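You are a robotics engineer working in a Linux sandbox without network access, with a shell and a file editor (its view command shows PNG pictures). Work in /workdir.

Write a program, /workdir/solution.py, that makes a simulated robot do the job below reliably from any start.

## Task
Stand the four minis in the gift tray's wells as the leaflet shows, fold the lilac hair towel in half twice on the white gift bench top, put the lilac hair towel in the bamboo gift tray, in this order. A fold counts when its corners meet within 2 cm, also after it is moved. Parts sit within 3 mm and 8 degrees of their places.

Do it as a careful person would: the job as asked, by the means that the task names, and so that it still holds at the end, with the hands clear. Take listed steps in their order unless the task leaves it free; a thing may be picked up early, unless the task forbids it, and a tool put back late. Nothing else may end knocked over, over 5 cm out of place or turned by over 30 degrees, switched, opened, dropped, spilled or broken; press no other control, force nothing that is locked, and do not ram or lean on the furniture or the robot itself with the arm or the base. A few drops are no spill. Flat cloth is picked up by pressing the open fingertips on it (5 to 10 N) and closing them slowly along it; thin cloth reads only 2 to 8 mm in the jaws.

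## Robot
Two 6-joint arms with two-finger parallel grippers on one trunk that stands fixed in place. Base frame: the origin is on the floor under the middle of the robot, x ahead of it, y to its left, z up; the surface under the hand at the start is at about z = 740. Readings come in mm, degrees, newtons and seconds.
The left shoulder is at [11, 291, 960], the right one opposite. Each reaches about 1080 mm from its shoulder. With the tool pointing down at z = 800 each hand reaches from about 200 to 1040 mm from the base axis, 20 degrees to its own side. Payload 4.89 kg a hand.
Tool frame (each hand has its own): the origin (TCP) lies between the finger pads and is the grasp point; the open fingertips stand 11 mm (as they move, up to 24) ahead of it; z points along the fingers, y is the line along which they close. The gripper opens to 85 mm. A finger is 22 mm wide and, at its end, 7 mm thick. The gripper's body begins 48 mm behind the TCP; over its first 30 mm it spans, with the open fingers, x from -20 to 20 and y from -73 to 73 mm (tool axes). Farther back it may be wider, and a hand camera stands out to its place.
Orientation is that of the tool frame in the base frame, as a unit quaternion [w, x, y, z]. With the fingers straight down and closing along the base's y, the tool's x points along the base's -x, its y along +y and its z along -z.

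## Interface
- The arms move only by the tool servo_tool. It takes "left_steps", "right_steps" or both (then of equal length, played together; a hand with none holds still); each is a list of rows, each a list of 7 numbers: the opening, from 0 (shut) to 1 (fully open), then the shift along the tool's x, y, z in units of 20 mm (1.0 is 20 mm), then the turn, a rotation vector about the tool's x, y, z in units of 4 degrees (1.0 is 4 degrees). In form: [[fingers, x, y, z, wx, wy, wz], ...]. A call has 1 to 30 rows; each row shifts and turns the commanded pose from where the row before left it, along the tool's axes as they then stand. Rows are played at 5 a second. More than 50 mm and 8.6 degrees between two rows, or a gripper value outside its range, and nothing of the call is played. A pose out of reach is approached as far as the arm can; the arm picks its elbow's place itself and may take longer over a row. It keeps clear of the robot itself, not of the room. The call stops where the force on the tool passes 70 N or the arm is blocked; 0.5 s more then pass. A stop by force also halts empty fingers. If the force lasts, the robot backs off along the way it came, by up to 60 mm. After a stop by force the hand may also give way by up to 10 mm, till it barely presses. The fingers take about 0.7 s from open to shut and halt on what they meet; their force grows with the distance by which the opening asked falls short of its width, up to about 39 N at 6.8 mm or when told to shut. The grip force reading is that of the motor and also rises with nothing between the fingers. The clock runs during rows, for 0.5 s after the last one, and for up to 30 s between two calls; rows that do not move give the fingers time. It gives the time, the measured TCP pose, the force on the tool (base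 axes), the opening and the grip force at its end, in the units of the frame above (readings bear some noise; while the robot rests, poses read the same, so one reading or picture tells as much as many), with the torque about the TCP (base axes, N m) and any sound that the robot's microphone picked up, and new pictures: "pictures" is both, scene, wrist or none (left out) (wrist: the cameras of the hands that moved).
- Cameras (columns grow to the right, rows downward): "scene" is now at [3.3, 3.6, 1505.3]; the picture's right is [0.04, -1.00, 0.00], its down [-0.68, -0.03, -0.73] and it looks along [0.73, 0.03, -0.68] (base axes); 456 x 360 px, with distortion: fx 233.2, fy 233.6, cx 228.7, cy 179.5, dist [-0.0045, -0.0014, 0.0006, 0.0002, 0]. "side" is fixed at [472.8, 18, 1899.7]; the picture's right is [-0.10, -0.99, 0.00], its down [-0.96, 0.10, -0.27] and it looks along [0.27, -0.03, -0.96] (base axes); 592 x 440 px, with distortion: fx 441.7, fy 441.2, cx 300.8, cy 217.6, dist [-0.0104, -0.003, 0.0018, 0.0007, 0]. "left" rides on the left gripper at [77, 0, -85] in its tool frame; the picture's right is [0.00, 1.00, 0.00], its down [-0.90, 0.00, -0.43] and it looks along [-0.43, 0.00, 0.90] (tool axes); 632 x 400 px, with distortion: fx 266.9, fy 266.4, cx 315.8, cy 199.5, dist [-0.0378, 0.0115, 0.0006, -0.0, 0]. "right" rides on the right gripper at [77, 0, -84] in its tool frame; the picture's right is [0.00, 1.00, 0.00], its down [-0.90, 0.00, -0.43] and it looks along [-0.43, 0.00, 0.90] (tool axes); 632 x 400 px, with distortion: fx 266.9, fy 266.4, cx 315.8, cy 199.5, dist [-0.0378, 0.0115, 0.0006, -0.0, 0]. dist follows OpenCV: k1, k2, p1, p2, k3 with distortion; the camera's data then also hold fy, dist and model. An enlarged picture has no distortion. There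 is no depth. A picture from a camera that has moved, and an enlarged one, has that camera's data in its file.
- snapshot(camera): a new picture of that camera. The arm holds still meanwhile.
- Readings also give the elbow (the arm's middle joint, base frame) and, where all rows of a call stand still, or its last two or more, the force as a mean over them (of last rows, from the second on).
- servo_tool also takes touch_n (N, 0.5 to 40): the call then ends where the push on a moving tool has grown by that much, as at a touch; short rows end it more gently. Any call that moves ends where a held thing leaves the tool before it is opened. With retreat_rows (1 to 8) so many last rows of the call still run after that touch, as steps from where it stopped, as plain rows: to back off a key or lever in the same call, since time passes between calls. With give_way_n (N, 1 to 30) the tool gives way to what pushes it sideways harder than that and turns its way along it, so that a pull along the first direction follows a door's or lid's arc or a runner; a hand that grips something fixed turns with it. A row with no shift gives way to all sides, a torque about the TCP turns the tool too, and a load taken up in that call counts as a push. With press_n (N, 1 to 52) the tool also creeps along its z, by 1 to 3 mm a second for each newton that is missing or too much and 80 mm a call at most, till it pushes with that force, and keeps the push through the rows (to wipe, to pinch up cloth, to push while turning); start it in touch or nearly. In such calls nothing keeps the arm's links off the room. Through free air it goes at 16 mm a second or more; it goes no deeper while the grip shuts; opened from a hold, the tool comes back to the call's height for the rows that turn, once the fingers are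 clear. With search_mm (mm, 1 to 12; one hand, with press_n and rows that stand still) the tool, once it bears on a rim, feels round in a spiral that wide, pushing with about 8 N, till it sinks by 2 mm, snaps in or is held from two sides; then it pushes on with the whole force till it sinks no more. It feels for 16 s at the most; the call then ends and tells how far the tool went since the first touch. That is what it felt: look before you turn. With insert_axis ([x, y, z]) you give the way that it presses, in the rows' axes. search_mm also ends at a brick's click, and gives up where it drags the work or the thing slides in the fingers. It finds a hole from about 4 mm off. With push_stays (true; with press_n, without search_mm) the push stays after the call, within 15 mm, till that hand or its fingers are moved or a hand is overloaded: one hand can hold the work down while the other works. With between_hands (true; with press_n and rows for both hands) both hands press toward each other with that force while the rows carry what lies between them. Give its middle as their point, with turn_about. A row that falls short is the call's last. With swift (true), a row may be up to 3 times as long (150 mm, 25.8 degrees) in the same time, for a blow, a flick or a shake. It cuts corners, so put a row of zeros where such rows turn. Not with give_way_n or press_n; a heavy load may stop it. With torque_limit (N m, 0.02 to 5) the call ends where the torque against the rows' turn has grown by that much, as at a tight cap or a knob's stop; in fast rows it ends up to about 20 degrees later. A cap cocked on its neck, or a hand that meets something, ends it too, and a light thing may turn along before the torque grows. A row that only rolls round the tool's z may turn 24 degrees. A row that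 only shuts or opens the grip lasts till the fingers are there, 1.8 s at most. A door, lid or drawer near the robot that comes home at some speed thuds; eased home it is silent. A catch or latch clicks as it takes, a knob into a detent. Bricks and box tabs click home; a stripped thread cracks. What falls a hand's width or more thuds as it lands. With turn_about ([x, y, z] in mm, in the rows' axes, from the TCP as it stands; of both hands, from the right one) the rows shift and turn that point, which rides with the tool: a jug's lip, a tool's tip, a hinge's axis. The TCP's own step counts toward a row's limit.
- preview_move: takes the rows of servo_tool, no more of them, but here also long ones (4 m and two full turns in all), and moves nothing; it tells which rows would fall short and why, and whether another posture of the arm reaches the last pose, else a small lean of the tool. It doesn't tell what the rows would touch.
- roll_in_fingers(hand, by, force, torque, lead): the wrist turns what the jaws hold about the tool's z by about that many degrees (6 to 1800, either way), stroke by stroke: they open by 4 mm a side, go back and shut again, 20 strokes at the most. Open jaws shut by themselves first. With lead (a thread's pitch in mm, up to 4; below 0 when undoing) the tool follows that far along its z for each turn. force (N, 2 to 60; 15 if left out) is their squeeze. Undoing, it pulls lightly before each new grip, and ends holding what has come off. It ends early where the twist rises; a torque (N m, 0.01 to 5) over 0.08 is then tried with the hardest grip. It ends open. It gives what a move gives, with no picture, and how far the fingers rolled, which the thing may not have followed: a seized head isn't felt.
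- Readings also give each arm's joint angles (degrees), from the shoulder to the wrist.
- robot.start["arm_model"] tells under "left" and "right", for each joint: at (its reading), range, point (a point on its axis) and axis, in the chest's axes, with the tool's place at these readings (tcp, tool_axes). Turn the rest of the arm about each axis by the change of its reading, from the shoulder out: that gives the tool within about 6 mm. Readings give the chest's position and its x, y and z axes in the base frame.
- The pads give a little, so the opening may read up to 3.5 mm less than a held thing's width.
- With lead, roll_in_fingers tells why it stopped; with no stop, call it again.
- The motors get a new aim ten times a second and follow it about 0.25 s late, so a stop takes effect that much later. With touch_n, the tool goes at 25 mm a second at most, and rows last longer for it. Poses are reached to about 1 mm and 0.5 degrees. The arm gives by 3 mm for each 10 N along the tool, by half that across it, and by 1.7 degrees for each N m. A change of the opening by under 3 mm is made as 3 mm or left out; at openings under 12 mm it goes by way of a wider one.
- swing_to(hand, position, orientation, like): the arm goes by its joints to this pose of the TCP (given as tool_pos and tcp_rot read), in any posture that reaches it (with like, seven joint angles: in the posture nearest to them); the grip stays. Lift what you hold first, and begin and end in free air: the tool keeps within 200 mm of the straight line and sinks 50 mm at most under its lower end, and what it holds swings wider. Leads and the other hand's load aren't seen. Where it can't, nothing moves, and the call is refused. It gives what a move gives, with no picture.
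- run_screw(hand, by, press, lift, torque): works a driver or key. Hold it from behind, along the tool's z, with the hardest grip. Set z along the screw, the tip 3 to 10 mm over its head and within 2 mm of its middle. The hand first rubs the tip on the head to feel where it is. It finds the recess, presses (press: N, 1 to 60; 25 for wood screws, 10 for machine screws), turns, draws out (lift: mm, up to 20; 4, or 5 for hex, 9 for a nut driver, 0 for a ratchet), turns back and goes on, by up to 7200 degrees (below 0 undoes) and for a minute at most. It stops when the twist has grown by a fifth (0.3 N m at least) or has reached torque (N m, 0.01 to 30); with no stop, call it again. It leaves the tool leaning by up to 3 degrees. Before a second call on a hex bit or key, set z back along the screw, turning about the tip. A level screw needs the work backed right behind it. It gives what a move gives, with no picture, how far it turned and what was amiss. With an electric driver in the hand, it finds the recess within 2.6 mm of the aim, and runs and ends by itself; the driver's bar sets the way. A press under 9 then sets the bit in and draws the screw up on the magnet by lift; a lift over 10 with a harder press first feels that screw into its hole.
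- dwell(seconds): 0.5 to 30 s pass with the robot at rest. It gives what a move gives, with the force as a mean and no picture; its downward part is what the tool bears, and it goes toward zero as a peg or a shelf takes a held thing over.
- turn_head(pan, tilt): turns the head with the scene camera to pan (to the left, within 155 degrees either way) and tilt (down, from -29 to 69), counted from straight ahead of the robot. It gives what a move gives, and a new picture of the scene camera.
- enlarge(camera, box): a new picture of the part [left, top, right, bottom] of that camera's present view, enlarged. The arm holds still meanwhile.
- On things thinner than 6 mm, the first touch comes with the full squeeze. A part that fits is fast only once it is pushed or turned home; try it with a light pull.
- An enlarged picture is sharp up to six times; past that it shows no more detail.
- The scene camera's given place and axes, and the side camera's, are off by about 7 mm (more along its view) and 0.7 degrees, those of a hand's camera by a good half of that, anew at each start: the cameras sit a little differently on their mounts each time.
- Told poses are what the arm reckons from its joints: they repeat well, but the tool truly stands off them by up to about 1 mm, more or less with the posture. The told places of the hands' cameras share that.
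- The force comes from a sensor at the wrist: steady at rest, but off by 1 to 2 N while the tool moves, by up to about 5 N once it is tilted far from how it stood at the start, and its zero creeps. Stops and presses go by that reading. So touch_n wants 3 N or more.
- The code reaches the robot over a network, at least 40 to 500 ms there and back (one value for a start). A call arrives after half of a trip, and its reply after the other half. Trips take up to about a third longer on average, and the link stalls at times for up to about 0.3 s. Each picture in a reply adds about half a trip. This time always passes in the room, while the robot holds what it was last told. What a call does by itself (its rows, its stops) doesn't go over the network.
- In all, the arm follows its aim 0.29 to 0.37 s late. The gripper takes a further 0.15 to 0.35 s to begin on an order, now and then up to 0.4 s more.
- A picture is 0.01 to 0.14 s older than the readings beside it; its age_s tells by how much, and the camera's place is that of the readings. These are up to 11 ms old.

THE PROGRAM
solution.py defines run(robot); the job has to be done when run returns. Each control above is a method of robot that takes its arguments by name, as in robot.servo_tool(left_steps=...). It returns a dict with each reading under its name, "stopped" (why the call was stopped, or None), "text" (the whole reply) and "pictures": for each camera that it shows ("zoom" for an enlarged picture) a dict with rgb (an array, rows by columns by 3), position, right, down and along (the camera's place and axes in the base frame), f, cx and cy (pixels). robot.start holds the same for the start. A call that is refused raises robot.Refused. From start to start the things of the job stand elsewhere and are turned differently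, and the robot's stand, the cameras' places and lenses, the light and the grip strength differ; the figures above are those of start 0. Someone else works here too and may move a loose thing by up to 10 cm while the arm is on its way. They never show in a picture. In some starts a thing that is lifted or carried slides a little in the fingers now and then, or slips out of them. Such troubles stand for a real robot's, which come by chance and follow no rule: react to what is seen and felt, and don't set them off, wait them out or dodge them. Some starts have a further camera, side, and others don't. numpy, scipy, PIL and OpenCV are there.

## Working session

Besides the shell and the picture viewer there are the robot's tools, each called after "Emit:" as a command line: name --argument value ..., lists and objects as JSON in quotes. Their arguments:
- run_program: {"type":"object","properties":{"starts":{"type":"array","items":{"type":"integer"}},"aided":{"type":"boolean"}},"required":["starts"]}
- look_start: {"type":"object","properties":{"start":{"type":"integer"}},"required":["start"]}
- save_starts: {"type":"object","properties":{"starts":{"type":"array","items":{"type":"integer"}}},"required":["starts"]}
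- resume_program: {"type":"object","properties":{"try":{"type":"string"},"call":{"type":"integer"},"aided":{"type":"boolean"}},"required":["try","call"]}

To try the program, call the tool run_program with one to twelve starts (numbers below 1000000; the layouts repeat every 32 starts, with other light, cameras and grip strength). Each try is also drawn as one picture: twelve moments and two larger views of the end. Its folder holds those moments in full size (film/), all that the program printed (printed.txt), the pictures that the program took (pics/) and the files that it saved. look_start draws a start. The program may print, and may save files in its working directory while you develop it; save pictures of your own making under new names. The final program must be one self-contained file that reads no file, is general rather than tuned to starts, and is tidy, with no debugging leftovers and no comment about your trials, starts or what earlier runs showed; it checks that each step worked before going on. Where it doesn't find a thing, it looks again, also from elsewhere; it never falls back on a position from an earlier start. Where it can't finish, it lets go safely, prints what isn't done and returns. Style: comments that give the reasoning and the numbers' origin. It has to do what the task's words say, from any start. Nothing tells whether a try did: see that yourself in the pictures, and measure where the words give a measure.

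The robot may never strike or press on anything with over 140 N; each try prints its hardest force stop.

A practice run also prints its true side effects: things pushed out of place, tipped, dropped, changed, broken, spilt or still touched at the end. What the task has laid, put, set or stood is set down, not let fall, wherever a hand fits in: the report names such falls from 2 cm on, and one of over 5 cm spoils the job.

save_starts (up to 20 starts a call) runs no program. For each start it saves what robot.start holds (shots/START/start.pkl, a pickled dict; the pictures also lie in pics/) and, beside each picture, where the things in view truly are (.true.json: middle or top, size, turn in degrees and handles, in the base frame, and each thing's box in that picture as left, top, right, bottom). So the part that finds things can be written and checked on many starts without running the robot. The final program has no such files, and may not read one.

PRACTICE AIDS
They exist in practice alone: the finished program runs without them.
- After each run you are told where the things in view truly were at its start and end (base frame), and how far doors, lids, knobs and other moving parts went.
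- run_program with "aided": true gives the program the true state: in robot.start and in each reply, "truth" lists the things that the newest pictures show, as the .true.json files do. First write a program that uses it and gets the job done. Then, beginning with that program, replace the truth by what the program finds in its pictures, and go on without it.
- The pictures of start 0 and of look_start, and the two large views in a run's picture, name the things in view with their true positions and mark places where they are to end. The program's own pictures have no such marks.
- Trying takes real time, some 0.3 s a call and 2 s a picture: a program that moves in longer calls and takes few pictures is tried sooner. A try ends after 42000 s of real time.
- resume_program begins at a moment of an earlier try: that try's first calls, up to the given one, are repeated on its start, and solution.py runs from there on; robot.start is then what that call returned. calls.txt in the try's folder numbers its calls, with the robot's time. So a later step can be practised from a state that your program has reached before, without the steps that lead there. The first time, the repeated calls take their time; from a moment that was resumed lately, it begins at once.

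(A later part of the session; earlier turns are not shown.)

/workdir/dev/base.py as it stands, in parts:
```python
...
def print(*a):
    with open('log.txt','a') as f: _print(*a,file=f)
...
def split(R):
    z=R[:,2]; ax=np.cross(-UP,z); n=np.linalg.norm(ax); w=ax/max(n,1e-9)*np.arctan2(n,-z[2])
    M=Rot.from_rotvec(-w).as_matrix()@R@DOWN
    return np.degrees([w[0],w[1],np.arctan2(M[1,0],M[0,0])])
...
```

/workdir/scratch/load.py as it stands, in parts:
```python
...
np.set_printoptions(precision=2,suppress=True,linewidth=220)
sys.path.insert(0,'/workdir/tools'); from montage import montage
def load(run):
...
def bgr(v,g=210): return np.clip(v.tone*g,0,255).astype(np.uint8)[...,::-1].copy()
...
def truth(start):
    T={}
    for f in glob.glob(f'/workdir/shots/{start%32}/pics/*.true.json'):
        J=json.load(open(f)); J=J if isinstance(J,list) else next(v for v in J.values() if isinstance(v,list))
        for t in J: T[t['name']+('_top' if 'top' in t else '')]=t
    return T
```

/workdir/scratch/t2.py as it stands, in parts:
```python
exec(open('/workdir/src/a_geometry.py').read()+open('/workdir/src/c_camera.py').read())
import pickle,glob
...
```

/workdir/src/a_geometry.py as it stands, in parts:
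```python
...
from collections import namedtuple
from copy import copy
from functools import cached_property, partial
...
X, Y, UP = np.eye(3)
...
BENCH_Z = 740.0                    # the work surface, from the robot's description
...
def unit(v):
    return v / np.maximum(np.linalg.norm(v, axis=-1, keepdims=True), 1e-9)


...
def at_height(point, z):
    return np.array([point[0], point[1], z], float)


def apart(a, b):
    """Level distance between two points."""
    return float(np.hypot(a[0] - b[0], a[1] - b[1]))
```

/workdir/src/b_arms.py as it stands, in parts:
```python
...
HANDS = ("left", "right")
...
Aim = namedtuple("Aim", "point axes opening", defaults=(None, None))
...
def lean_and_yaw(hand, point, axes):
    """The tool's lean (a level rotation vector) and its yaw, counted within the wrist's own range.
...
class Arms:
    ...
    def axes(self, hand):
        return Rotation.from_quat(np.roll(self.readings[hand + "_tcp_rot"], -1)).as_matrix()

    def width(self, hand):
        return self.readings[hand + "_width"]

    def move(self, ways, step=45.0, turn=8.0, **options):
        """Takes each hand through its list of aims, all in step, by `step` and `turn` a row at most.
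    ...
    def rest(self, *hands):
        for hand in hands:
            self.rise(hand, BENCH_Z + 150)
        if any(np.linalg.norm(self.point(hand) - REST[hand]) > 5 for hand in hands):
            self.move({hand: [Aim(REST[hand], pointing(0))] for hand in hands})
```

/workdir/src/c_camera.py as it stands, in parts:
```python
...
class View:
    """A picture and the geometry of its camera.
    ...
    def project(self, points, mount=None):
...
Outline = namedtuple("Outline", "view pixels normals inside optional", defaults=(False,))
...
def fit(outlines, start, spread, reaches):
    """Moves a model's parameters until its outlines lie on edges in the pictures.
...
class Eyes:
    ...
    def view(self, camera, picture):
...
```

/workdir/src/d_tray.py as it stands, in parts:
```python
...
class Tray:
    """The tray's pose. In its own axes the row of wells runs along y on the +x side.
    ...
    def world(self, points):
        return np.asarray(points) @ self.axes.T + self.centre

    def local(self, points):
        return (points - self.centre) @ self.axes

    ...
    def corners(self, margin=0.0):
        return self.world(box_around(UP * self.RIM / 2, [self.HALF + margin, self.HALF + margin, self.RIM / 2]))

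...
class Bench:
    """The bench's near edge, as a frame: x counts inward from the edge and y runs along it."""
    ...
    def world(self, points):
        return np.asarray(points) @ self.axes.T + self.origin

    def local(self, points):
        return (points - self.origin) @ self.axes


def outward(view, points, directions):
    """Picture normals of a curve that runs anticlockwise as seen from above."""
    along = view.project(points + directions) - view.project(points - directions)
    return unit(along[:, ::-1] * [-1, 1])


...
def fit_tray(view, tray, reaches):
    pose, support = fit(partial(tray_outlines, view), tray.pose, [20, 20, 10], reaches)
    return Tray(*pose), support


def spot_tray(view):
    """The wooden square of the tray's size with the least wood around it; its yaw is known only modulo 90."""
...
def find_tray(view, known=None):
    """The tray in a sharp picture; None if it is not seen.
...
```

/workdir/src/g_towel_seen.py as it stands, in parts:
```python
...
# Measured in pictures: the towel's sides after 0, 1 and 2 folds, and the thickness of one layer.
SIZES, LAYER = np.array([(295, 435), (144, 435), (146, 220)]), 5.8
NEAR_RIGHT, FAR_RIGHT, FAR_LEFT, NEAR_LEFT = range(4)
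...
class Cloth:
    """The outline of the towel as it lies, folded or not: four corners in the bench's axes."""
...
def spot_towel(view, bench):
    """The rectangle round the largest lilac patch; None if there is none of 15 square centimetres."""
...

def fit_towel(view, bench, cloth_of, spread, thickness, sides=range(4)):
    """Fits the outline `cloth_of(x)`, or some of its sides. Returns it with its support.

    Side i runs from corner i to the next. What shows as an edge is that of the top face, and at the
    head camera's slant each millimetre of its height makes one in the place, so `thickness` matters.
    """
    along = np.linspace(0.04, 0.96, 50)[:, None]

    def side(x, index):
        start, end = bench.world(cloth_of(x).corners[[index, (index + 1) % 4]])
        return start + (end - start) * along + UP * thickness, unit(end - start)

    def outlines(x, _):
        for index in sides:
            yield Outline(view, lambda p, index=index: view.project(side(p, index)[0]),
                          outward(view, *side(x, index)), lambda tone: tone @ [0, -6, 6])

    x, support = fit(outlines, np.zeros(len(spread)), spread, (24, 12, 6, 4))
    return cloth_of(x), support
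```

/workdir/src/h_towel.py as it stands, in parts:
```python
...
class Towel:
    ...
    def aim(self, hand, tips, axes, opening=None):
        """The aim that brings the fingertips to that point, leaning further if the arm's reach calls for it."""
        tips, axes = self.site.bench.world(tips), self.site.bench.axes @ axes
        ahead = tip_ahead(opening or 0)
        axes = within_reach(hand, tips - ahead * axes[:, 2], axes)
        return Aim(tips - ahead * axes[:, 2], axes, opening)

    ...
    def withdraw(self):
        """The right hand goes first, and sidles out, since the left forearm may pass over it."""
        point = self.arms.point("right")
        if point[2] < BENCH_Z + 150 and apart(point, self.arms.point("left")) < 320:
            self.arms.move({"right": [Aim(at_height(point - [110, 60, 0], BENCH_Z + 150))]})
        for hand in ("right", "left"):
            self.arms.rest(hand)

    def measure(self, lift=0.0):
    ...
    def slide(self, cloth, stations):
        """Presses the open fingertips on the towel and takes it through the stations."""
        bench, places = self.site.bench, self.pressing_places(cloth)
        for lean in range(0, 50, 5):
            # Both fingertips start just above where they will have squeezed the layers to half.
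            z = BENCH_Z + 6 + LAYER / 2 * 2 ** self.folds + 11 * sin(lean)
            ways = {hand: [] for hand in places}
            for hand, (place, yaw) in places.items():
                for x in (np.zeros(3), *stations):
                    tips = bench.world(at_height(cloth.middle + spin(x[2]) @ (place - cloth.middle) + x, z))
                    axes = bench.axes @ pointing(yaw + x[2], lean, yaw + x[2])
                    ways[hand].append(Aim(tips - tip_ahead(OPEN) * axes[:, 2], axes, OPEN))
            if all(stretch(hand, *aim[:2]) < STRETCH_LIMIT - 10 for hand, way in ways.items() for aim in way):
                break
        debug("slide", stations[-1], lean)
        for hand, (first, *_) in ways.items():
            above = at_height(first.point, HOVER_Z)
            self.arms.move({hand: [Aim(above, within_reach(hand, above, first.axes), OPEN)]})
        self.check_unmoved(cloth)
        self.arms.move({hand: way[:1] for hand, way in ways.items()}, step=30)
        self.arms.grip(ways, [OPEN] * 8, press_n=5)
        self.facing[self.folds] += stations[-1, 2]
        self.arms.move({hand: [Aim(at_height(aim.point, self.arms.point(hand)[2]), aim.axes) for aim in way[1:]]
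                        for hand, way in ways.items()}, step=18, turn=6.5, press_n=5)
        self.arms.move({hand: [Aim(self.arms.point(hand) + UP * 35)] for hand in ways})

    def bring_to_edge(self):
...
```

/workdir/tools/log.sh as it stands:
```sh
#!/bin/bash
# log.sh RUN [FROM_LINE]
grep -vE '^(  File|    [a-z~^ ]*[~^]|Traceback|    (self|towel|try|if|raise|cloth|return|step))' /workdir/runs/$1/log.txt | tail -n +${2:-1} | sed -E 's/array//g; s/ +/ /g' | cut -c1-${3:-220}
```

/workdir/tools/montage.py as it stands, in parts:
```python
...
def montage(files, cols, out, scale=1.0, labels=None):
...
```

```bash
cd /workdir; tools/log.sh 023_start66 | grep -A200 -m1 towel | cut -c1-150; for r in 327 401; do tools/log.sh 023_start$r | tail -9 | cut -c1-150; done
```

```text
[c153 p62 t395] towel [[703,-120],[979,-170],[1062,258],[771,313]] [281. 296.] [439. 436.] 0.97 
 true [[698,-118,743],[985,-171,743],[1065,260,743],[771,312,745]] 752.0
[c157 p66 t395] towel [[702,-120],[978,-170],[1062,258],[772,313]] [281. 296.] [438. 436.] 0.96 
 true [[698,-118,743],[985,-171,743],[1065,260,743],[771,312,745]] 752.0
[c157 p66 t395] slide [-80. 79.5 10.1] 0
[c170 p69 t426] towel [[661,-68],[951,-70],[950,364],[652,370]] [291. 298.] [437. 434.] 0.97 
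 true [[654,-67,743],[952,-71,743],[949,367,743],[651,368,745]] 747.0
[c170 p69 t426] hem [10.3 1.2] -0.2884667633088398
[c170 p69 t426] slide [-30.8 0.9 -0.3] 0
[c183 p72 t454] towel [[626,-66],[923,-68],[922,366],[617,369]] [298. 305.] [436. 434.] 0.96 
 true [[625,-66,735],[922,-70,743],[921,369,743],[623,368,736]] 746.0
[c183 p72 t454] hem [-17.9 -26.6] -0.3709907219556712
[c188 p73 t468] grip [2.8, 2.8]
[c189 p73 t470] grip [2.8, 2.8]
[c190 p74 t470] towel [[723,-65],[823,-65],[819,370],[719,370]] [4. 3. 0.] 0.63 
 true [[567,-63,847],[821,-67,743],[817,371,743],[564,365,850]] 850.0
[c191 p74 t475] grip [2.8, 2.8]
[c199 p76 t489] towel [[681,-66],[826,-64],[814,374],[665,373]] [145. 149.] [439. 438.] 0.92 
 true [[829,-59,749],[821,-67,743],[817,371,743],[816,375,750]] 760.0
[c201 p78 t489] towel [[681,-66],[826,-63],[814,375],[665,373]] [145. 149.] [439. 438.] 0.9 
 true [[829,-59,749],[821,-67,743],[817,371,743],[816,375,750]] 760.0
[c205 p82 t489] towel [[681,-66],[826,-62],[814,375],[665,373]] [145. 149.] [439. 437.] 0.9 
 true [[829,-59,749],[821,-67,743],[817,371,743],[816,375,750]] 760.0
[c205 p82 t489] slide [127.5 0. -91.9] 20
[c218 p85 t526] towel [[641,84],[1091,79],[1088,221],[667,233]] [450. 421.] [151. 142.] 0.79 
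 true [[657,83,749],[650,91,743],[1089,82,743],[1092,83,749]] 759.0
[c218 p85 t526] hem [-9.4 16.4] 1.4450026605103687
[c218 p85 t526] slide [-28.5 0. 1.4] 20
[c231 p88 t554] towel [[611,79],[1064,83],[1064,227],[635,228]] [453. 429.] [152. 144.] 0.85 
 true [[632,78,747],[627,85,733],[1062,83,743],[1066,85,749]] 759.0
[c231 p88 t554] hem [-36.6 -7.8] 0.1969619951289303
[c235 p89 t565] grip [6.0]
[c236 p89 t568] grip [5.2]
[c237 p90 t568] towel [[787,81],[887,83],[887,227],[787,227]] [ 0. -1. 0.] 0.76 
 true [[522,78,889],[503,91,882],[884,81,743],[887,82,750]] 896.0
[c238 p90 t572] grip [5.2]
[c244 p92 t580] towel [[663,78],[895,79],[889,229],[673,222]] [232. 216.] [144. 149.] 0.81 
 true [[895,86,755],[893,92,763],[890,81,743],[893,83,749]] 778.0
[c248 p96 t580] towel [[663,78],[895,80],[889,228],[673,222]] [232. 216.] [145. 149.] 0.8 
 true [[895,86,755],[893,92,763],[890,81,743],[893,83,749]] 778.0
[c248 p96 t580] slide [ -13.2 0. -180.6] 0
[c259 p99 t607] towel [[683,69],[876,91],[850,230],[628,208]] [193. 223.] [149. 141.] 0.82 
 true [[644,208,755],[649,204,762],[649,212,743],[646,210,749]] 774.0
[c259 p99 t607] TROUBLE the towel lies rumpled or askew: its sides are up to 27 mm off
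[c263 p103 t607] towel [[650,64],[876,91],[848,230],[640,210]] [227. 209.] [146. 141.] 0.85 
 true [[644,208,755],[649,204,762],[649,212,743],[646,210,749]] 774.0
[c263 p103 t607] slide [10.1 0.9 -6.8] 0
[c273 p106 t628] towel [[686,76],[879,78],[868,222],[642,219]] [193. 225.] [150. 145.] 0.81 
 true [[660,219,755],[664,215,762],[665,223,743],[662,221,749]] 773.0
[c273 p106 t628] TROUBLE the towel lies rumpled or askew: its sides are up to 27 mm off
[c277 p110 t628] towel [[654,73],[879,79],[867,222],[648,219]] [225. 218.] [146. 143.] 0.91 
 true [[660,219,755],[664,215,762],[665,223,743],[662,221,749]] 773.0
[c277 p110 t628] hem [ 3.3 -2.4] -1.8889249420901706
[c277 p110 t628] slide [-25.4 1.5 -1.9] 0
[c287 p113 t648] towel [[630,76],[854,76],[848,220],[628,222]] [224. 219.] [147. 144.] 0.84 
 true [[639,223,755],[643,218,762],[644,226,743],[641,225,749]] 773.0
[c287 p113 t648] hem [-22. -21.5] -0.30760633281403216
[c293 p116 t664] grip [8.8]
[c294 p116 t668] grip [8.4]
[c295 p116 t673] grip [8.8]
[c296 p117 t673] tray [-1.2 0. 0. ] [ 881.1 -323.1 -179.4] 0.71
[c298 p118 t675] grip [8.8]
[c299 p118 t681] grip [8.8]
[c304 p120 t690] towel [[861,-442],[1006,-433],[976,-212],[836,-224]] [145. 140.] [220. 223.] 0.9 
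 true [[985,-222,761],[979,-225,770],[987,-220,749],[986,-217,756]] 780.0
[c304 p120 t690] in tray [[22.0, 119.0], [-123.0, 111.0], [-96.0, -110.0], [44.0, -100.0]]
[c304 p120 t690] end, real 1774
[c266 p93 t567] grip [9.2]
[c267 p93 t570] grip [9.2]
[c268 p94 t570] tray [-1.2 1.2 0. ] [ 791.8 -183.9 -90.5] 0.66
[c270 p95 t573] grip [9.2]
[c271 p95 t578] grip [9.2]
[c276 p97 t587] towel [[694,-225],[905,-218],[893,-64],[684,-75]] [211. 208.] [151. 154.] 0.9 
 true [[680,-80,761],[683,-81,768],[687,-79,749],[680,-85,755]] 781.0
[c276 p97 t587] in tray [[42.0, -98.0], [33.0, 113.0], [-120.0, 100.0], [-108.0, -108.0]]
[c276 p97 t587] end, real 1606
[c256 p86 t516] grip [8.3]
[c257 p86 t519] grip [8.3]
[c258 p87 t519] tray [-1.2 0. 0. ] [ 839.4 -130.5 -94.3] 0.68
[c260 p88 t521] grip [8.3]
[c261 p88 t528] grip [8.8]
[c266 p90 t536] towel [[733,-164],[957,-166],[956,-17],[716,-19]] [224. 240.] [146. 149.] 0.91 
 true [[738,-20,760],[742,-21,769],[748,-20,749],[740,-23,755]] 781.0
[c266 p90 t536] in tray [[41.0, -104.0], [27.0, 120.0], [-122.0, 108.0], [-102.0, -131.0]]
[c266 p90 t536] end, real 1522
```

```bash
cd /workdir; cat scratch/t14.py; python3 scratch/t14.py 023_start66 85 88 92 99 103 106 117 118 120; ls runs/023_start66 runs/023_start66/film
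```

```text
# crops round the true corners, with the true corner marked
exec(open('/workdir/scratch/load.py').read())
V=load(sys.argv[1]); ims=[]
for i in map(int,sys.argv[2:]):
    v=V[i]; C=np.array(v.truth['lilac hair towel']['own_corners']); im=bgr(v,230)
    for p in v.project(C): cv2.circle(im,tuple(np.round(p).astype(int).tolist()),1,(0,255,0),-1)
    ims.append(cv2.resize(im,None,fx=1.4,fy=1.4,interpolation=cv2.INTER_CUBIC))
montage(ims,2,'scratch/m.png',1)
runs/023_start66:
calls.txt
film
film.png
log.txt
meta.pkl
pics
printed.txt
solution.py

runs/023_start66/film:
00_0s.png
01_79s.png
02_135s.png
03_252s.png
04_360s.png
05_489s.png
06_494s.png
07_581s.png
08_608s.png
09_632s.png
10_649s.png
11_691s.png
```

View /workdir/scratch/m.png

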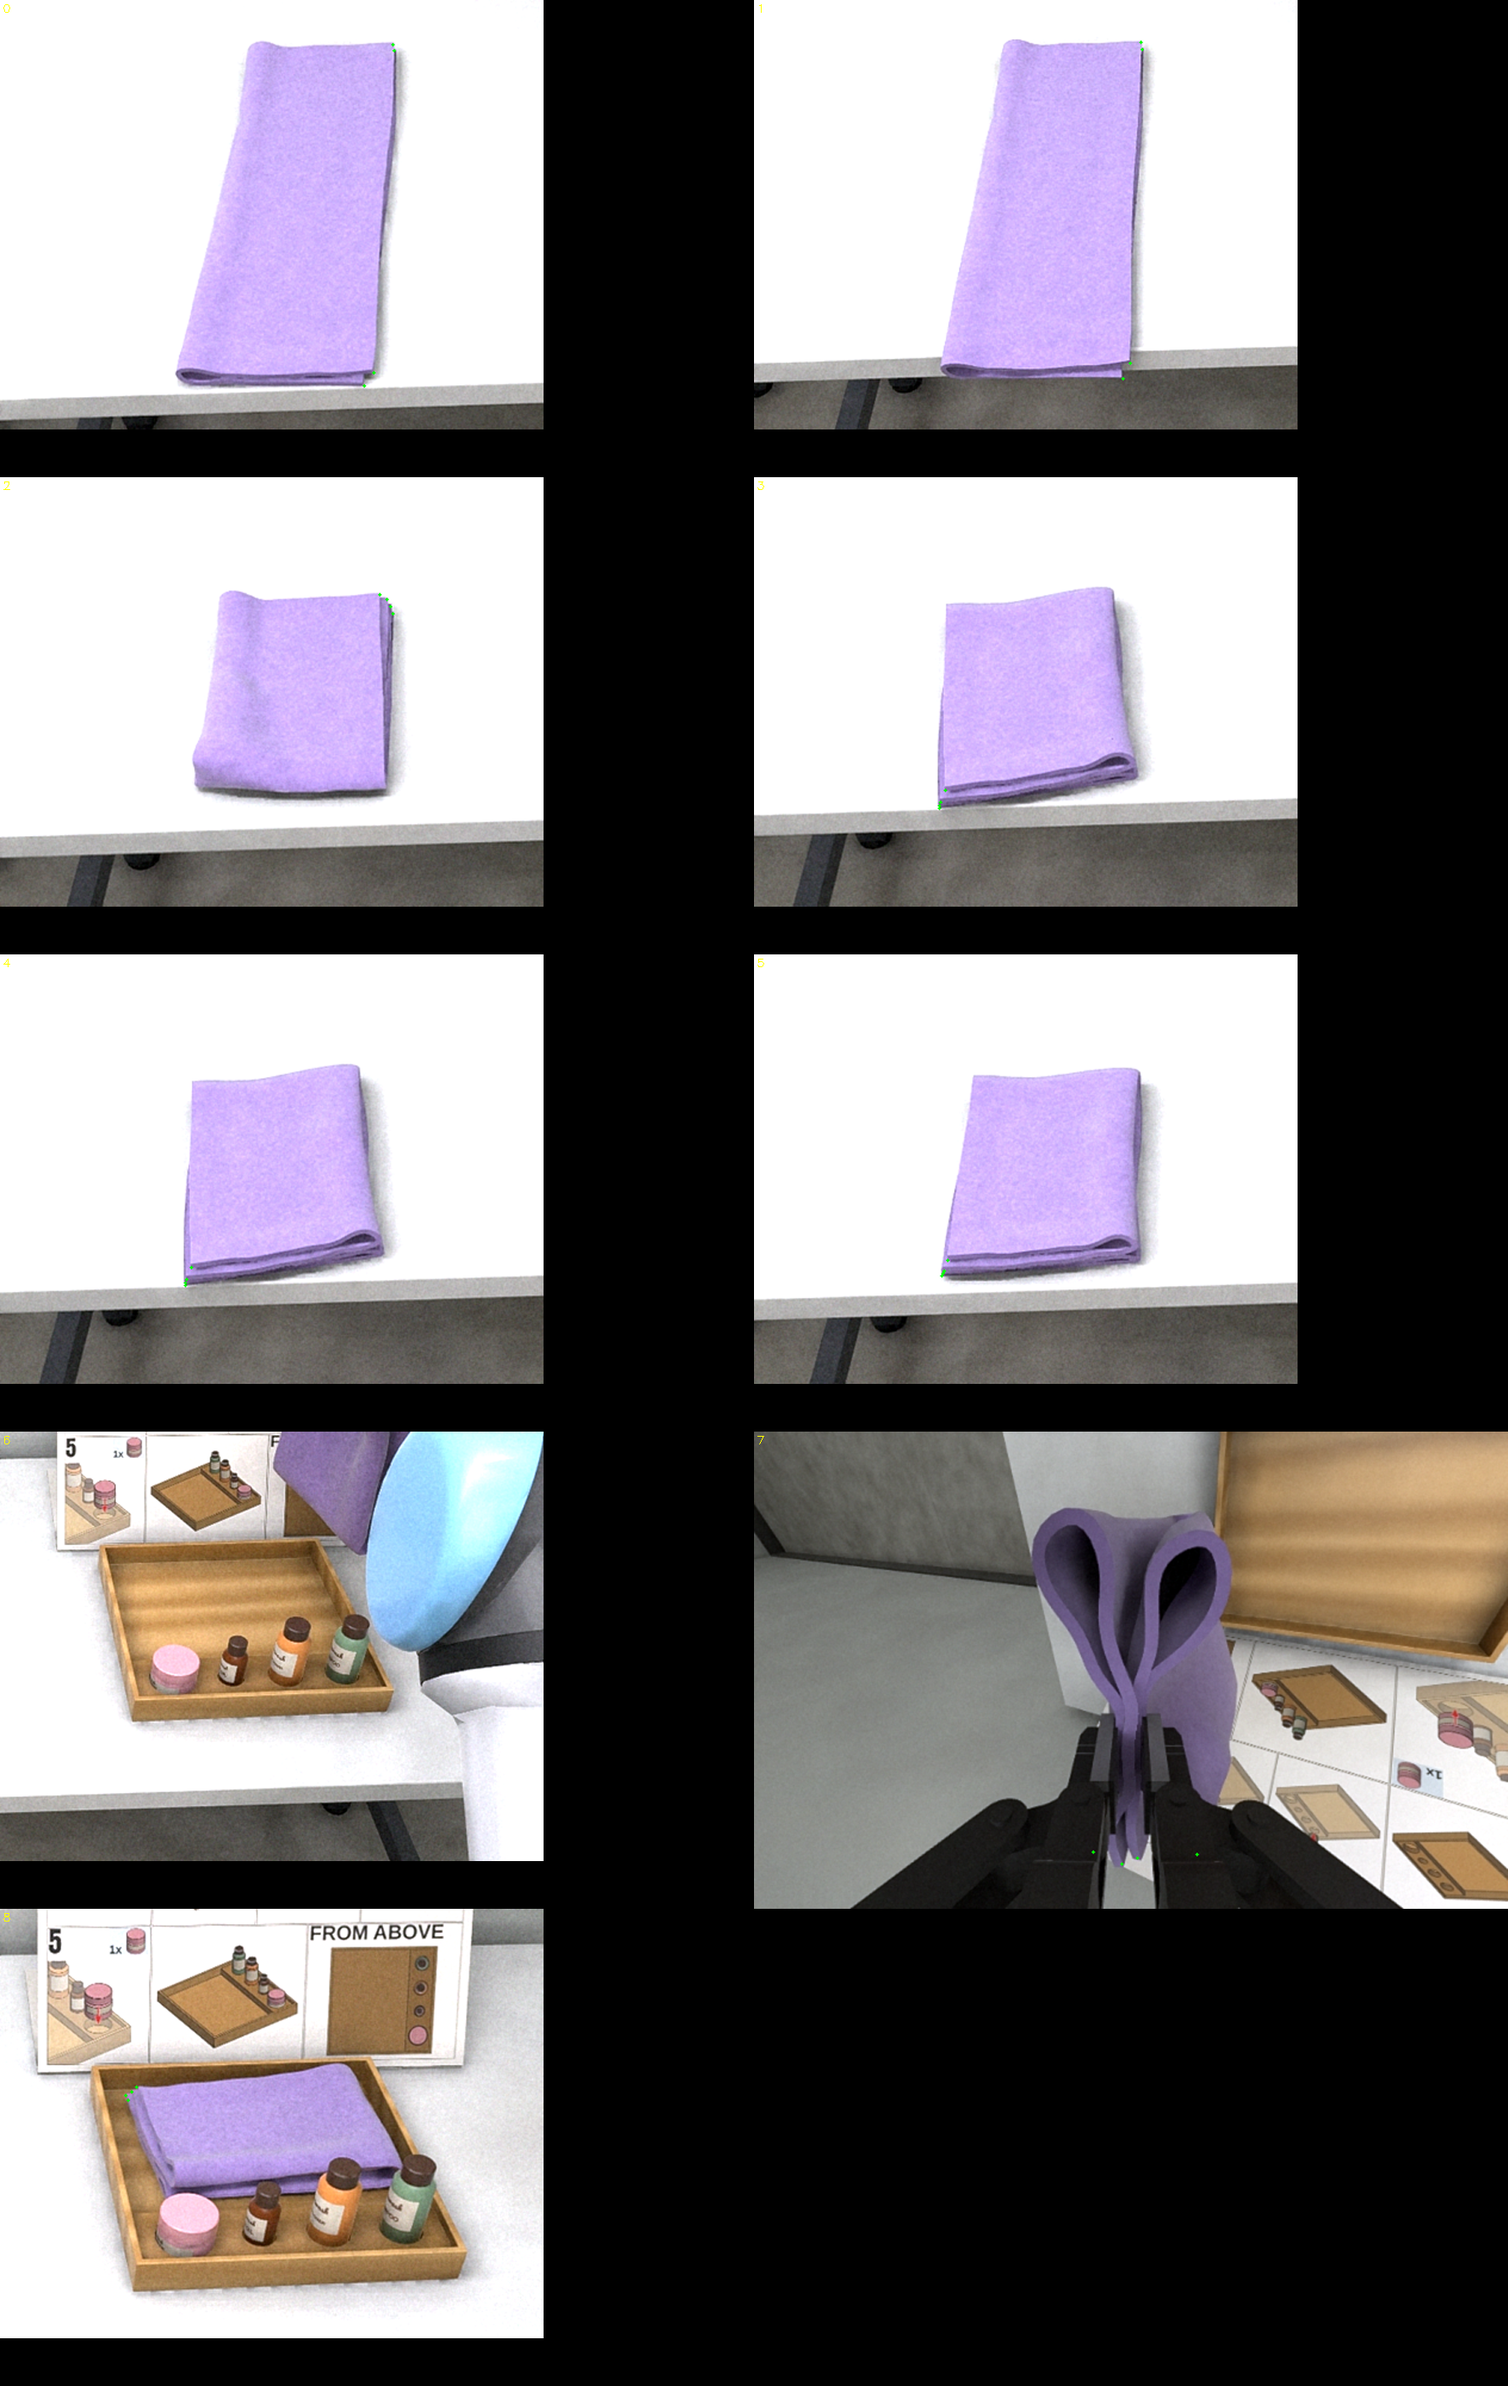

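```bash
cd /workdir; cat > scratch/t20.py <<'E'
# dataset of towel measurements
exec(open('/workdir/scratch/load.py').read())
import os,re
D=[]
for d in sorted(glob.glob('/workdir/runs/*')):
    name=d.split('/')[-1]
    if int(name[:3])<19 or not os.path.exists(d+'/meta.pkl'): continue
    L=open(d+'/log.txt').read()
    P=[int(m.group(1)) for m in re.finditer(r' p(\d+) t\d+\] towel \S+ \[[^\]]*\] \[',L)]
    if not P: continue
    cal=[float(x) for x in re.findall(r'calibrated \[([^\]]*)\]',L)[-1].split()]
    V=load(name); last=None
    for p in P:
        v=V[p]
        if 'lilac hair towel' not in v.truth: continue
        C=np.array(v.truth['lilac hair towel']['own_corners'])
        D.append(dict(run=name,p=p,C=C,bench=cal[3:5],tray=cal[:3],views=[{k:x for k,x in w.__dict__.items() if k not in('arms','edge_directions','tone','hidden','truth')} for w in (V[p-1],v)]))
    del V
print(len(D)); pickle.dump(D,open('/workdir/scratch/T.pkl','wb'))
E
python3 scratch/t20.py
cat > scratch/t21.py <<'E'
exec(open('/workdir/scratch/load.py').read())
D=pickle.load(open('/workdir/scratch/T.pkl','rb'))
def mk(x):
    v=View.__new__(View); v.__dict__.update(x); v.tone=cv2.imread(v.file)[...,::-1].astype(np.float32)/v.white
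    v.hidden=np.zeros(v.tone.shape[:2],np.float32); return v
rows=[]
for d in D:
    w,v=map(mk,d['views']); bench=Bench(*d['bench']); rough=spot_towel(w,bench); f=rough.folds
    intray=apart(d['C'][0],d['tray'])<190 and f==2
    cloth,sup=outline_of_towel(v,bench,rough,6*intray) if 'outline_of_towel' in globals() else fit_towel(v,bench,lambda x: Cloth(rough.corners+np.c_[x.reshape(4,2),[6*intray]*4]),[20]*8,LAYER*2**f)
    C=bench.local(d['C']); E=[]
    for c in cloth.corners:
        near=C[np.hypot(*(C-c).T[:2])<45]
        E.append((c-near.mean(0))[:2] if len(near) else [np.nan]*2)
    kind=(f,'tray' if intray else 'over' if C[:,0].min()<-8 else 'on', bool(cloth.depths.mean()>cloth.widths.mean()))
    rows.append((kind,d['run'],d['p'],np.r_[np.ravel(E),cloth.depths,cloth.widths,sup*100,cloth.misfit]))
import warnings; warnings.simplefilter('ignore')
np.set_printoptions(precision=0,formatter={'float':lambda x:f'{x:4.0f}'})
print(' '*36+'NRx  NRy  FRx  FRy  FLx  FLy  NLx  NLy')
for k in sorted({r[0] for r in rows}):
    A=np.array([r[3] for r in rows if r[0]==k])
    for n,fn in (('min',np.nanmin),('med',np.nanmedian),('max',np.nanmax)): print(f'{str(k):24}{len(A):4} {n} ',fn(A,axis=0))
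E
python3 scratch/t21.py
```

```text
92
                                    NRx  NRy  FRx  FRy  FLx  FLy  NLx  NLy
(0, 'on', False)          27 min  [   2   -3   -8   -2   -4   -4   -1   -1  279  295  432  433   97    3]
(0, 'on', False)          27 med  [   5   -2   -6    1   -3   -1    0    1  281  296  438  436   98   14]
(0, 'on', False)          27 max  [   8    1   -0    2    1    1    2    5  293  299  442  438  100   16]
(0, 'over', False)         8 min  [ -16   -1   -0    1   -1   -3  -13   -0  298  303  433  433   92    8]
(0, 'over', False)         8 med  [  -3    0    0    2    0   -1   -6    1  299  305  435  435   97   10]
(0, 'over', False)         8 max  [   1    1    1    3    1    1   -4    4  305  306  441  436   98   11]
(1, 'on', False)          16 min  [ nan  nan   -6   -6   -5   -3  nan  nan  139  145  437  434   81    4]
(1, 'on', False)          16 med  [ nan  nan    0   -1   -3    1  nan  nan  146  147  440  437   90    7]
(1, 'on', False)          16 max  [ nan  nan    2    1    1    6  nan  nan  150  149  442  447   96   12]
(1, 'on', True)            7 min  [ -12   -3   -4   -6  nan  nan  nan  nan  431  421  144  142   78    1]
(1, 'on', True)            7 med  [  -2    2   -0   -5  nan  nan  nan  nan  435  433  145  149   86    7]
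(1, 'on', True)            7 max  [   1    5    2   -0  nan  nan  nan  nan  449  442  151  151   93   14]
(1, 'over', True)          5 min  [ -19   -3   -3   -5  nan  nan  nan  nan  439  429  144  144   85    7]
(1, 'over', True)          5 med  [ -15    1   -0   -4  nan  nan  nan  nan  450  437  150  150   85   15]
(1, 'over', True)          5 max  [ -11    4    2   -1  nan  nan  nan  nan  455  443  152  152   94   20]
(2, 'on', True)           17 min  [ nan  nan   -0  -12  nan  nan  -20   -1  193  209  137  139   79    5]
(2, 'on', True)           17 med  [ nan  nan    3   -2  nan  nan  -13    0  225  224  149  143   82    9]
(2, 'on', True)           17 max  [ nan  nan    6    5  nan  nan    1    6  232  227  153  156   90   27]
(2, 'over', True)          7 min  [ nan  nan  nan  nan  nan  nan  -15   -1  211  214  146  141   76    4]
(2, 'over', True)          7 med  [ nan  nan  nan  nan  nan  nan  -12    4  221  217  153  145   78    7]
(2, 'over', True)          7 max  [ nan  nan  nan  nan  nan  nan   -1    6  225  224  154  146   86    9]
(2, 'tray', False)         1 min  [ nan  nan  nan  nan   -9    9  nan  nan  145  140  220  223   90    6]
(2, 'tray', False)         1 med  [ nan  nan  nan  nan   -9    9  nan  nan  145  140  220  223   90    6]
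(2, 'tray', False)         1 max  [ nan  nan  nan  nan   -9    9  nan  nan  145  140  220  223   90    6]
(2, 'tray', True)          4 min  [ nan  nan  nan  nan  nan  nan  -28    2  217  207  146  143   84   13]
(2, 'tray', True)          4 med  [ nan  nan  nan  nan  nan  nan  -15    6  227  228  151  147   88   16]
(2, 'tray', True)          4 max  [ nan  nan  nan  nan  nan  nan    4    8  235  240  152  154   94   20]
```

```bash
cd /workdir; cp src/g_towel_seen.py scratch/g_old.py; python3 - <<'E'
s=open('src/g_towel_seen.py').read()
a=s.index('def fit_towel')
s=s[:a]+'''def fit_towel(view, bench, cloth_of, spread, thickness, sides=range(4)):
    """Fits the outline `cloth_of(x)`, or some of its sides. Returns it with its support.

    Side i runs from corner i to the next. On the near side the outline is the lowest layer's foot,
    told by tint from the dark gaps between the layers. Elsewhere it is the top face's edge, and at
    the head camera's slant each millimetre of height makes one in the place, so `thickness` matters.
    """
    along = np.linspace(0.04, 0.96, 50)[:, None]

    def side(x, index):
        start, end = bench.world(cloth_of(x).corners[[index, (index + 1) % 4]])
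        return start + (end - start) * along + UP * thickness * (index != NEAR_LEFT), unit(end - start)

    def outlines(x, _):
        for index in sides:
            yield Outline(view, lambda p, index=index: view.project(side(p, index)[0]),
                          outward(view, *side(x, index)), is_lilac if index == NEAR_LEFT else lambda tone: tone @ [0, -6, 6])

    x, support = fit(outlines, np.zeros(len(spread)), spread, (24, 12, 6, 4))
    return cloth_of(x), support
'''
open('src/g_towel_seen.py','w').write(s)
E
python3 scratch/t21.py
```

```text
                                    NRx  NRy  FRx  FRy  FLx  FLy  NLx  NLy
(0, 'on', False)          27 min  [   4   -3   -8   -2   -4   -4    2   -0  276  292  432  433   97    3]
(0, 'on', False)          27 med  [   7   -1   -6    1   -2   -1    4    1  278  293  438  436   98   17]
(0, 'on', False)          27 max  [   9    1   -0    3    1    1    5    4  292  296  442  438  100   19]
(0, 'over', False)         8 min  [ -12   -1   -0    1   -1   -4  -10   -0  295  300  433  433   92    5]
(0, 'over', False)         8 med  [   1    0    0    2    0   -1   -3    1  296  302  436  435   96    7]
(0, 'over', False)         8 max  [   3    1    1    3    1    1   -1    4  301  303  441  436   98    8]
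(1, 'on', False)          16 min  [ nan  nan   -6   -6   -6   -3  nan  nan  131  136  438  434   82    7]
(1, 'on', False)          16 med  [ nan  nan    0   -1   -3    1  nan  nan  137  139  440  438   91    9]
(1, 'on', False)          16 max  [ nan  nan    2    0    1    6  nan  nan  142  141  442  447   96   13]
(1, 'on', True)            7 min  [  -4   -3   -4   -6  nan  nan  nan  nan  429  429  143  142   83    1]
(1, 'on', True)            7 med  [  -0    2   -0   -5  nan  nan  nan  nan  436  434  145  148   90    6]
(1, 'on', True)            7 max  [   1    5    2   -0  nan  nan  nan  nan  440  435  150  151   94    7]
(1, 'over', True)          5 min  [  -9   -3   -3   -5  nan  nan  nan  nan  431  435  144  144   88    7]
(1, 'over', True)          5 med  [  -7    1   -0   -4  nan  nan  nan  nan  442  436  149  150   92    7]
(1, 'over', True)          5 max  [  -3    4    2   -1  nan  nan  nan  nan  446  438  150  152   94   11]
(2, 'on', True)           17 min  [ nan  nan   -0  -13  nan  nan   -2   -0  200  195  136  138   74   12]
(2, 'on', True)           17 med  [ nan  nan    3   -4  nan  nan    4    2  207  206  146  145   88   17]
(2, 'on', True)           17 max  [ nan  nan    6    5  nan  nan    5    6  213  209  153  158   94   25]
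(2, 'over', True)          7 min  [ nan  nan  nan  nan  nan  nan   -2   -1  199  200  145  141   84   13]
(2, 'over', True)          7 med  [ nan  nan  nan  nan  nan  nan   -1    4  201  208  152  145   86   19]
(2, 'over', True)          7 max  [ nan  nan  nan  nan  nan  nan    6    7  207  209  153  147   90   21]
(2, 'tray', False)         1 min  [ nan  nan  nan  nan   -9    9  nan  nan  150  129  221  223   84   17]
(2, 'tray', False)         1 med  [ nan  nan  nan  nan   -9    9  nan  nan  150  129  221  223   84   17]
(2, 'tray', False)         1 max  [ nan  nan  nan  nan   -9    9  nan  nan  150  129  221  223   84   17]
(2, 'tray', True)          4 min  [ nan  nan  nan  nan  nan  nan   -6    3  206  205  146  144   92   11]
(2, 'tray', True)          4 med  [ nan  nan  nan  nan  nan  nan    0    7  209  213  150  147   94   12]
(2, 'tray', True)          4 max  [ nan  nan  nan  nan  nan  nan    6    8  210  219  151  154  100   15]
```

```bash
cd /workdir; python3 - <<'E'
import sys; sys.path.insert(0,'/workdir/tools'); from sub import sub
sub('g_towel_seen.py',"On the near side the outline is the lowest layer's foot,\n    told by tint from the dark gaps between the layers. Elsewhere it is the top face's edge, and at\n    the head camera's slant",
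 "On the near side the outline is the lowest layer's hem,\n    told by tint from the dark gaps between the layers. Elsewhere it is the top face's edge, and at\n    the head camera's slant")
sub('g_towel_seen.py',"UP * thickness * (index != NEAR_LEFT), unit","UP * (LAYER / 2 if index == NEAR_LEFT else thickness), unit")
sub('g_towel_seen.py',"[(295, 435), (144, 435), (146, 220)]","[(292, 436), (143, 436), (146, 212)]")
sub('a_geometry.py',"from copy import copy","from contextlib import suppress\nfrom copy import copy")
sub('h_towel.py','''        """The right hand goes first, and sidles out, since the left forearm may pass over it."""
        point = self.arms.point("right")
        if point[2] < BENCH_Z + 150 and apart(point, self.arms.point("left")) < 320:
            self.arms.move({"right": [Aim(at_height(point - [110, 60, 0], BENCH_Z + 150))]})
        for hand in ("right", "left"):
            self.arms.rest(hand)
''','''        """The right hand goes first, and sidles out, since the left arm may reach round it."""
        point = self.arms.point("right")
        with suppress(Trouble):        # if it is hemmed in all the same, it waits for the left one
            if point[2] < BENCH_Z + 140 and apart(point, self.arms.point("left")) < 320:
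                self.arms.move({"right": [Aim(at_height(point - [40, 90, 0], BENCH_Z + 150))]})
            self.arms.rest("right")
        for hand in HANDS:
            self.arms.rest(hand)
''')
sub('h_towel.py','''        self.facing[self.folds] += stations[-1, 2]
        self.arms.move({hand: [Aim(at_height(aim.point, self.arms.point(hand)[2]), aim.axes) for aim in way[1:]]
                        for hand, way in ways.items()}, step=18, turn=6.5, press_n=5)
        self.arms.move({hand: [Aim(self.arms.point(hand) + UP * 35)] for hand in ways})
''','''        first_yaw = self.arms.yaw("left")
        try:
            self.arms.move({hand: [Aim(at_height(aim.point, self.arms.point(hand)[2]), aim.axes) for aim in way[1:]]
                            for hand, way in ways.items()}, step=18, turn=6.5, press_n=5)
        finally:
            self.facing[self.folds] += self.arms.yaw("left") - first_yaw
        lift = {hand: [Aim(self.arms.point(hand) + UP * 35)] for hand in ways}
        with suppress(Trouble):        # the robot may take the cloth for a held thing, and stop as it stays behind
            self.arms.move(lift)
        self.arms.move(lift)
''')
sub('b_arms.py','''    def width(self, hand):''','''    def yaw(self, hand):
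        return lean_and_yaw(hand, self.point(hand), self.axes(hand))[2]

    def width(self, hand):''')
E
python3 scratch/t21.py; grep -n "" runs/023_start401/calls.txt | sed -n 255,266p | cut -c1-150
```

```text
                                    NRx  NRy  FRx  FRy  FLx  FLy  NLx  NLy
(0, 'on', False)          27 min  [   2   -3   -8   -2   -4   -4   -0   -1  279  295  432  433   98    5]
(0, 'on', False)          27 med  [   5   -2   -6    1   -2   -1    1    1  280  296  438  436   98   12]
(0, 'on', False)          27 max  [   7    1   -0    2    1    1    2    5  294  298  442  438  100   13]
(0, 'over', False)         8 min  [ -14   -1   -0    1   -1   -4  -12   -0  297  302  433  433   92   10]
(0, 'over', False)         8 med  [  -1    0    0    2    0   -2   -5    1  298  304  435  435   96   12]
(0, 'over', False)         8 max  [   1    1    1    3    1    1   -3    4  303  305  441  436   98   13]
(1, 'on', False)          16 min  [ nan  nan   -6   -6   -5   -3  nan  nan  134  139  438  434   82    4]
(1, 'on', False)          16 med  [ nan  nan    0   -1   -3    1  nan  nan  139  141  440  438   90    6]
(1, 'on', False)          16 max  [ nan  nan    2    0    1    6  nan  nan  144  144  442  446   96   10]
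(1, 'on', True)            7 min  [  -6   -3   -4   -6  nan  nan  nan  nan  431  431  143  142   84    2]
(1, 'on', True)            7 med  [  -3    2   -0   -5  nan  nan  nan  nan  438  436  145  149   89    7]
(1, 'on', True)            7 max  [  -1    5    2   -0  nan  nan  nan  nan  443  437  150  151   94    8]
(1, 'over', True)          5 min  [ -11   -3   -3   -5  nan  nan  nan  nan  433  437  144  144   88    8]
(1, 'over', True)          5 med  [  -9    1   -0   -4  nan  nan  nan  nan  444  439  149  150   92    8]
(1, 'over', True)          5 max  [  -5    4    2   -1  nan  nan  nan  nan  448  440  150  152   94   12]
(2, 'on', True)           17 min  [ nan  nan   -0  -11  nan  nan   -4   -0  203  198  138  138   74    3]
(2, 'on', True)           17 med  [ nan  nan    3   -4  nan  nan    2    2  209  208  146  144   91    8]
(2, 'on', True)           17 max  [ nan  nan    6    5  nan  nan    3    6  215  212  153  155   95   14]
(2, 'over', True)          7 min  [ nan  nan  nan  nan  nan  nan   -5   -1  201  202  145  141   84    5]
(2, 'over', True)          7 med  [ nan  nan  nan  nan  nan  nan   -3    5  203  210  153  145   86    9]
(2, 'over', True)          7 max  [ nan  nan  nan  nan  nan  nan    4    7  210  212  153  147   90   11]
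(2, 'tray', False)         1 min  [ nan  nan  nan  nan   -9    9  nan  nan  152  133  221  223   84   13]
(2, 'tray', False)         1 med  [ nan  nan  nan  nan   -9    9  nan  nan  152  133  221  223   84   13]
(2, 'tray', False)         1 max  [ nan  nan  nan  nan   -9    9  nan  nan  152  133  221  223   84   13]
(2, 'tray', True)          4 min  [ nan  nan  nan  nan  nan  nan   -9    3  209  207  146  144   92    3]
(2, 'tray', True)          4 med  [ nan  nan  nan  nan  nan  nan   -3    7  211  215  150  147   94    7]
(2, 'tray', True)          4 max  [ nan  nan  nan  nan  nan  nan    3    8  212  222  151  154  100   10]
255:255 511.0 s servo_tool
256:256 515.7 s servo_tool
257:257 519.2 s servo_tool
258:258 519.4 s enlarge
259:259 519.9 s snapshot
260:260 521.4 s servo_tool
261:261 527.5 s servo_tool
262:262 528.9 s servo_tool
263:263 532.3 s servo_tool
264:264 535.8 s servo_tool
265:265 536.0 s snapshot
266:266 536.4 s enlarge
```

```bash
cd /workdir; cat > scratch/t15.py <<'E'
exec(open('/workdir/scratch/load.py').read())
ims=[]
for r,p in (('023_start327',94),('023_start401',87),('023_start66',117)):
    V=load(r); v=V[p]; tr=v.truth['bamboo gift tray']; tray=Tray(*tr['centre'][:2],tr['yaw'])
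    t=find_tray(v,tray); print(tray.pose, t and t.pose, fit_tray(v,spot_tray(v),(20,10,6))[1])
    t=find_tray(V[p+3],tray); print('  filled',t and t.pose, fit_tray(V[p+3],tray,(20,10,6))[1], spot_tray(V[p+2]) and spot_tray(V[p+2]).pose)
    ims+=[bgr(v),bgr(V[p+3])]; del V
montage(ims,3,'/workdir/scratch/m.png',1.0)
E
python3 scratch/t15.py
```

```text
[ 790. -183.  -91.] [ 791.74 -183.91  -90.49] 0.9375
  filled None 0.9333333333333333 None
[ 838. -131.  -94.] [ 839.38 -130.46  -94.28] 0.96875
  filled None 0.96875 None
[ 880. -323. -179.] [ 881.05 -323.12 -179.41] 0.8828125
  filled None 0.7578125 None
```

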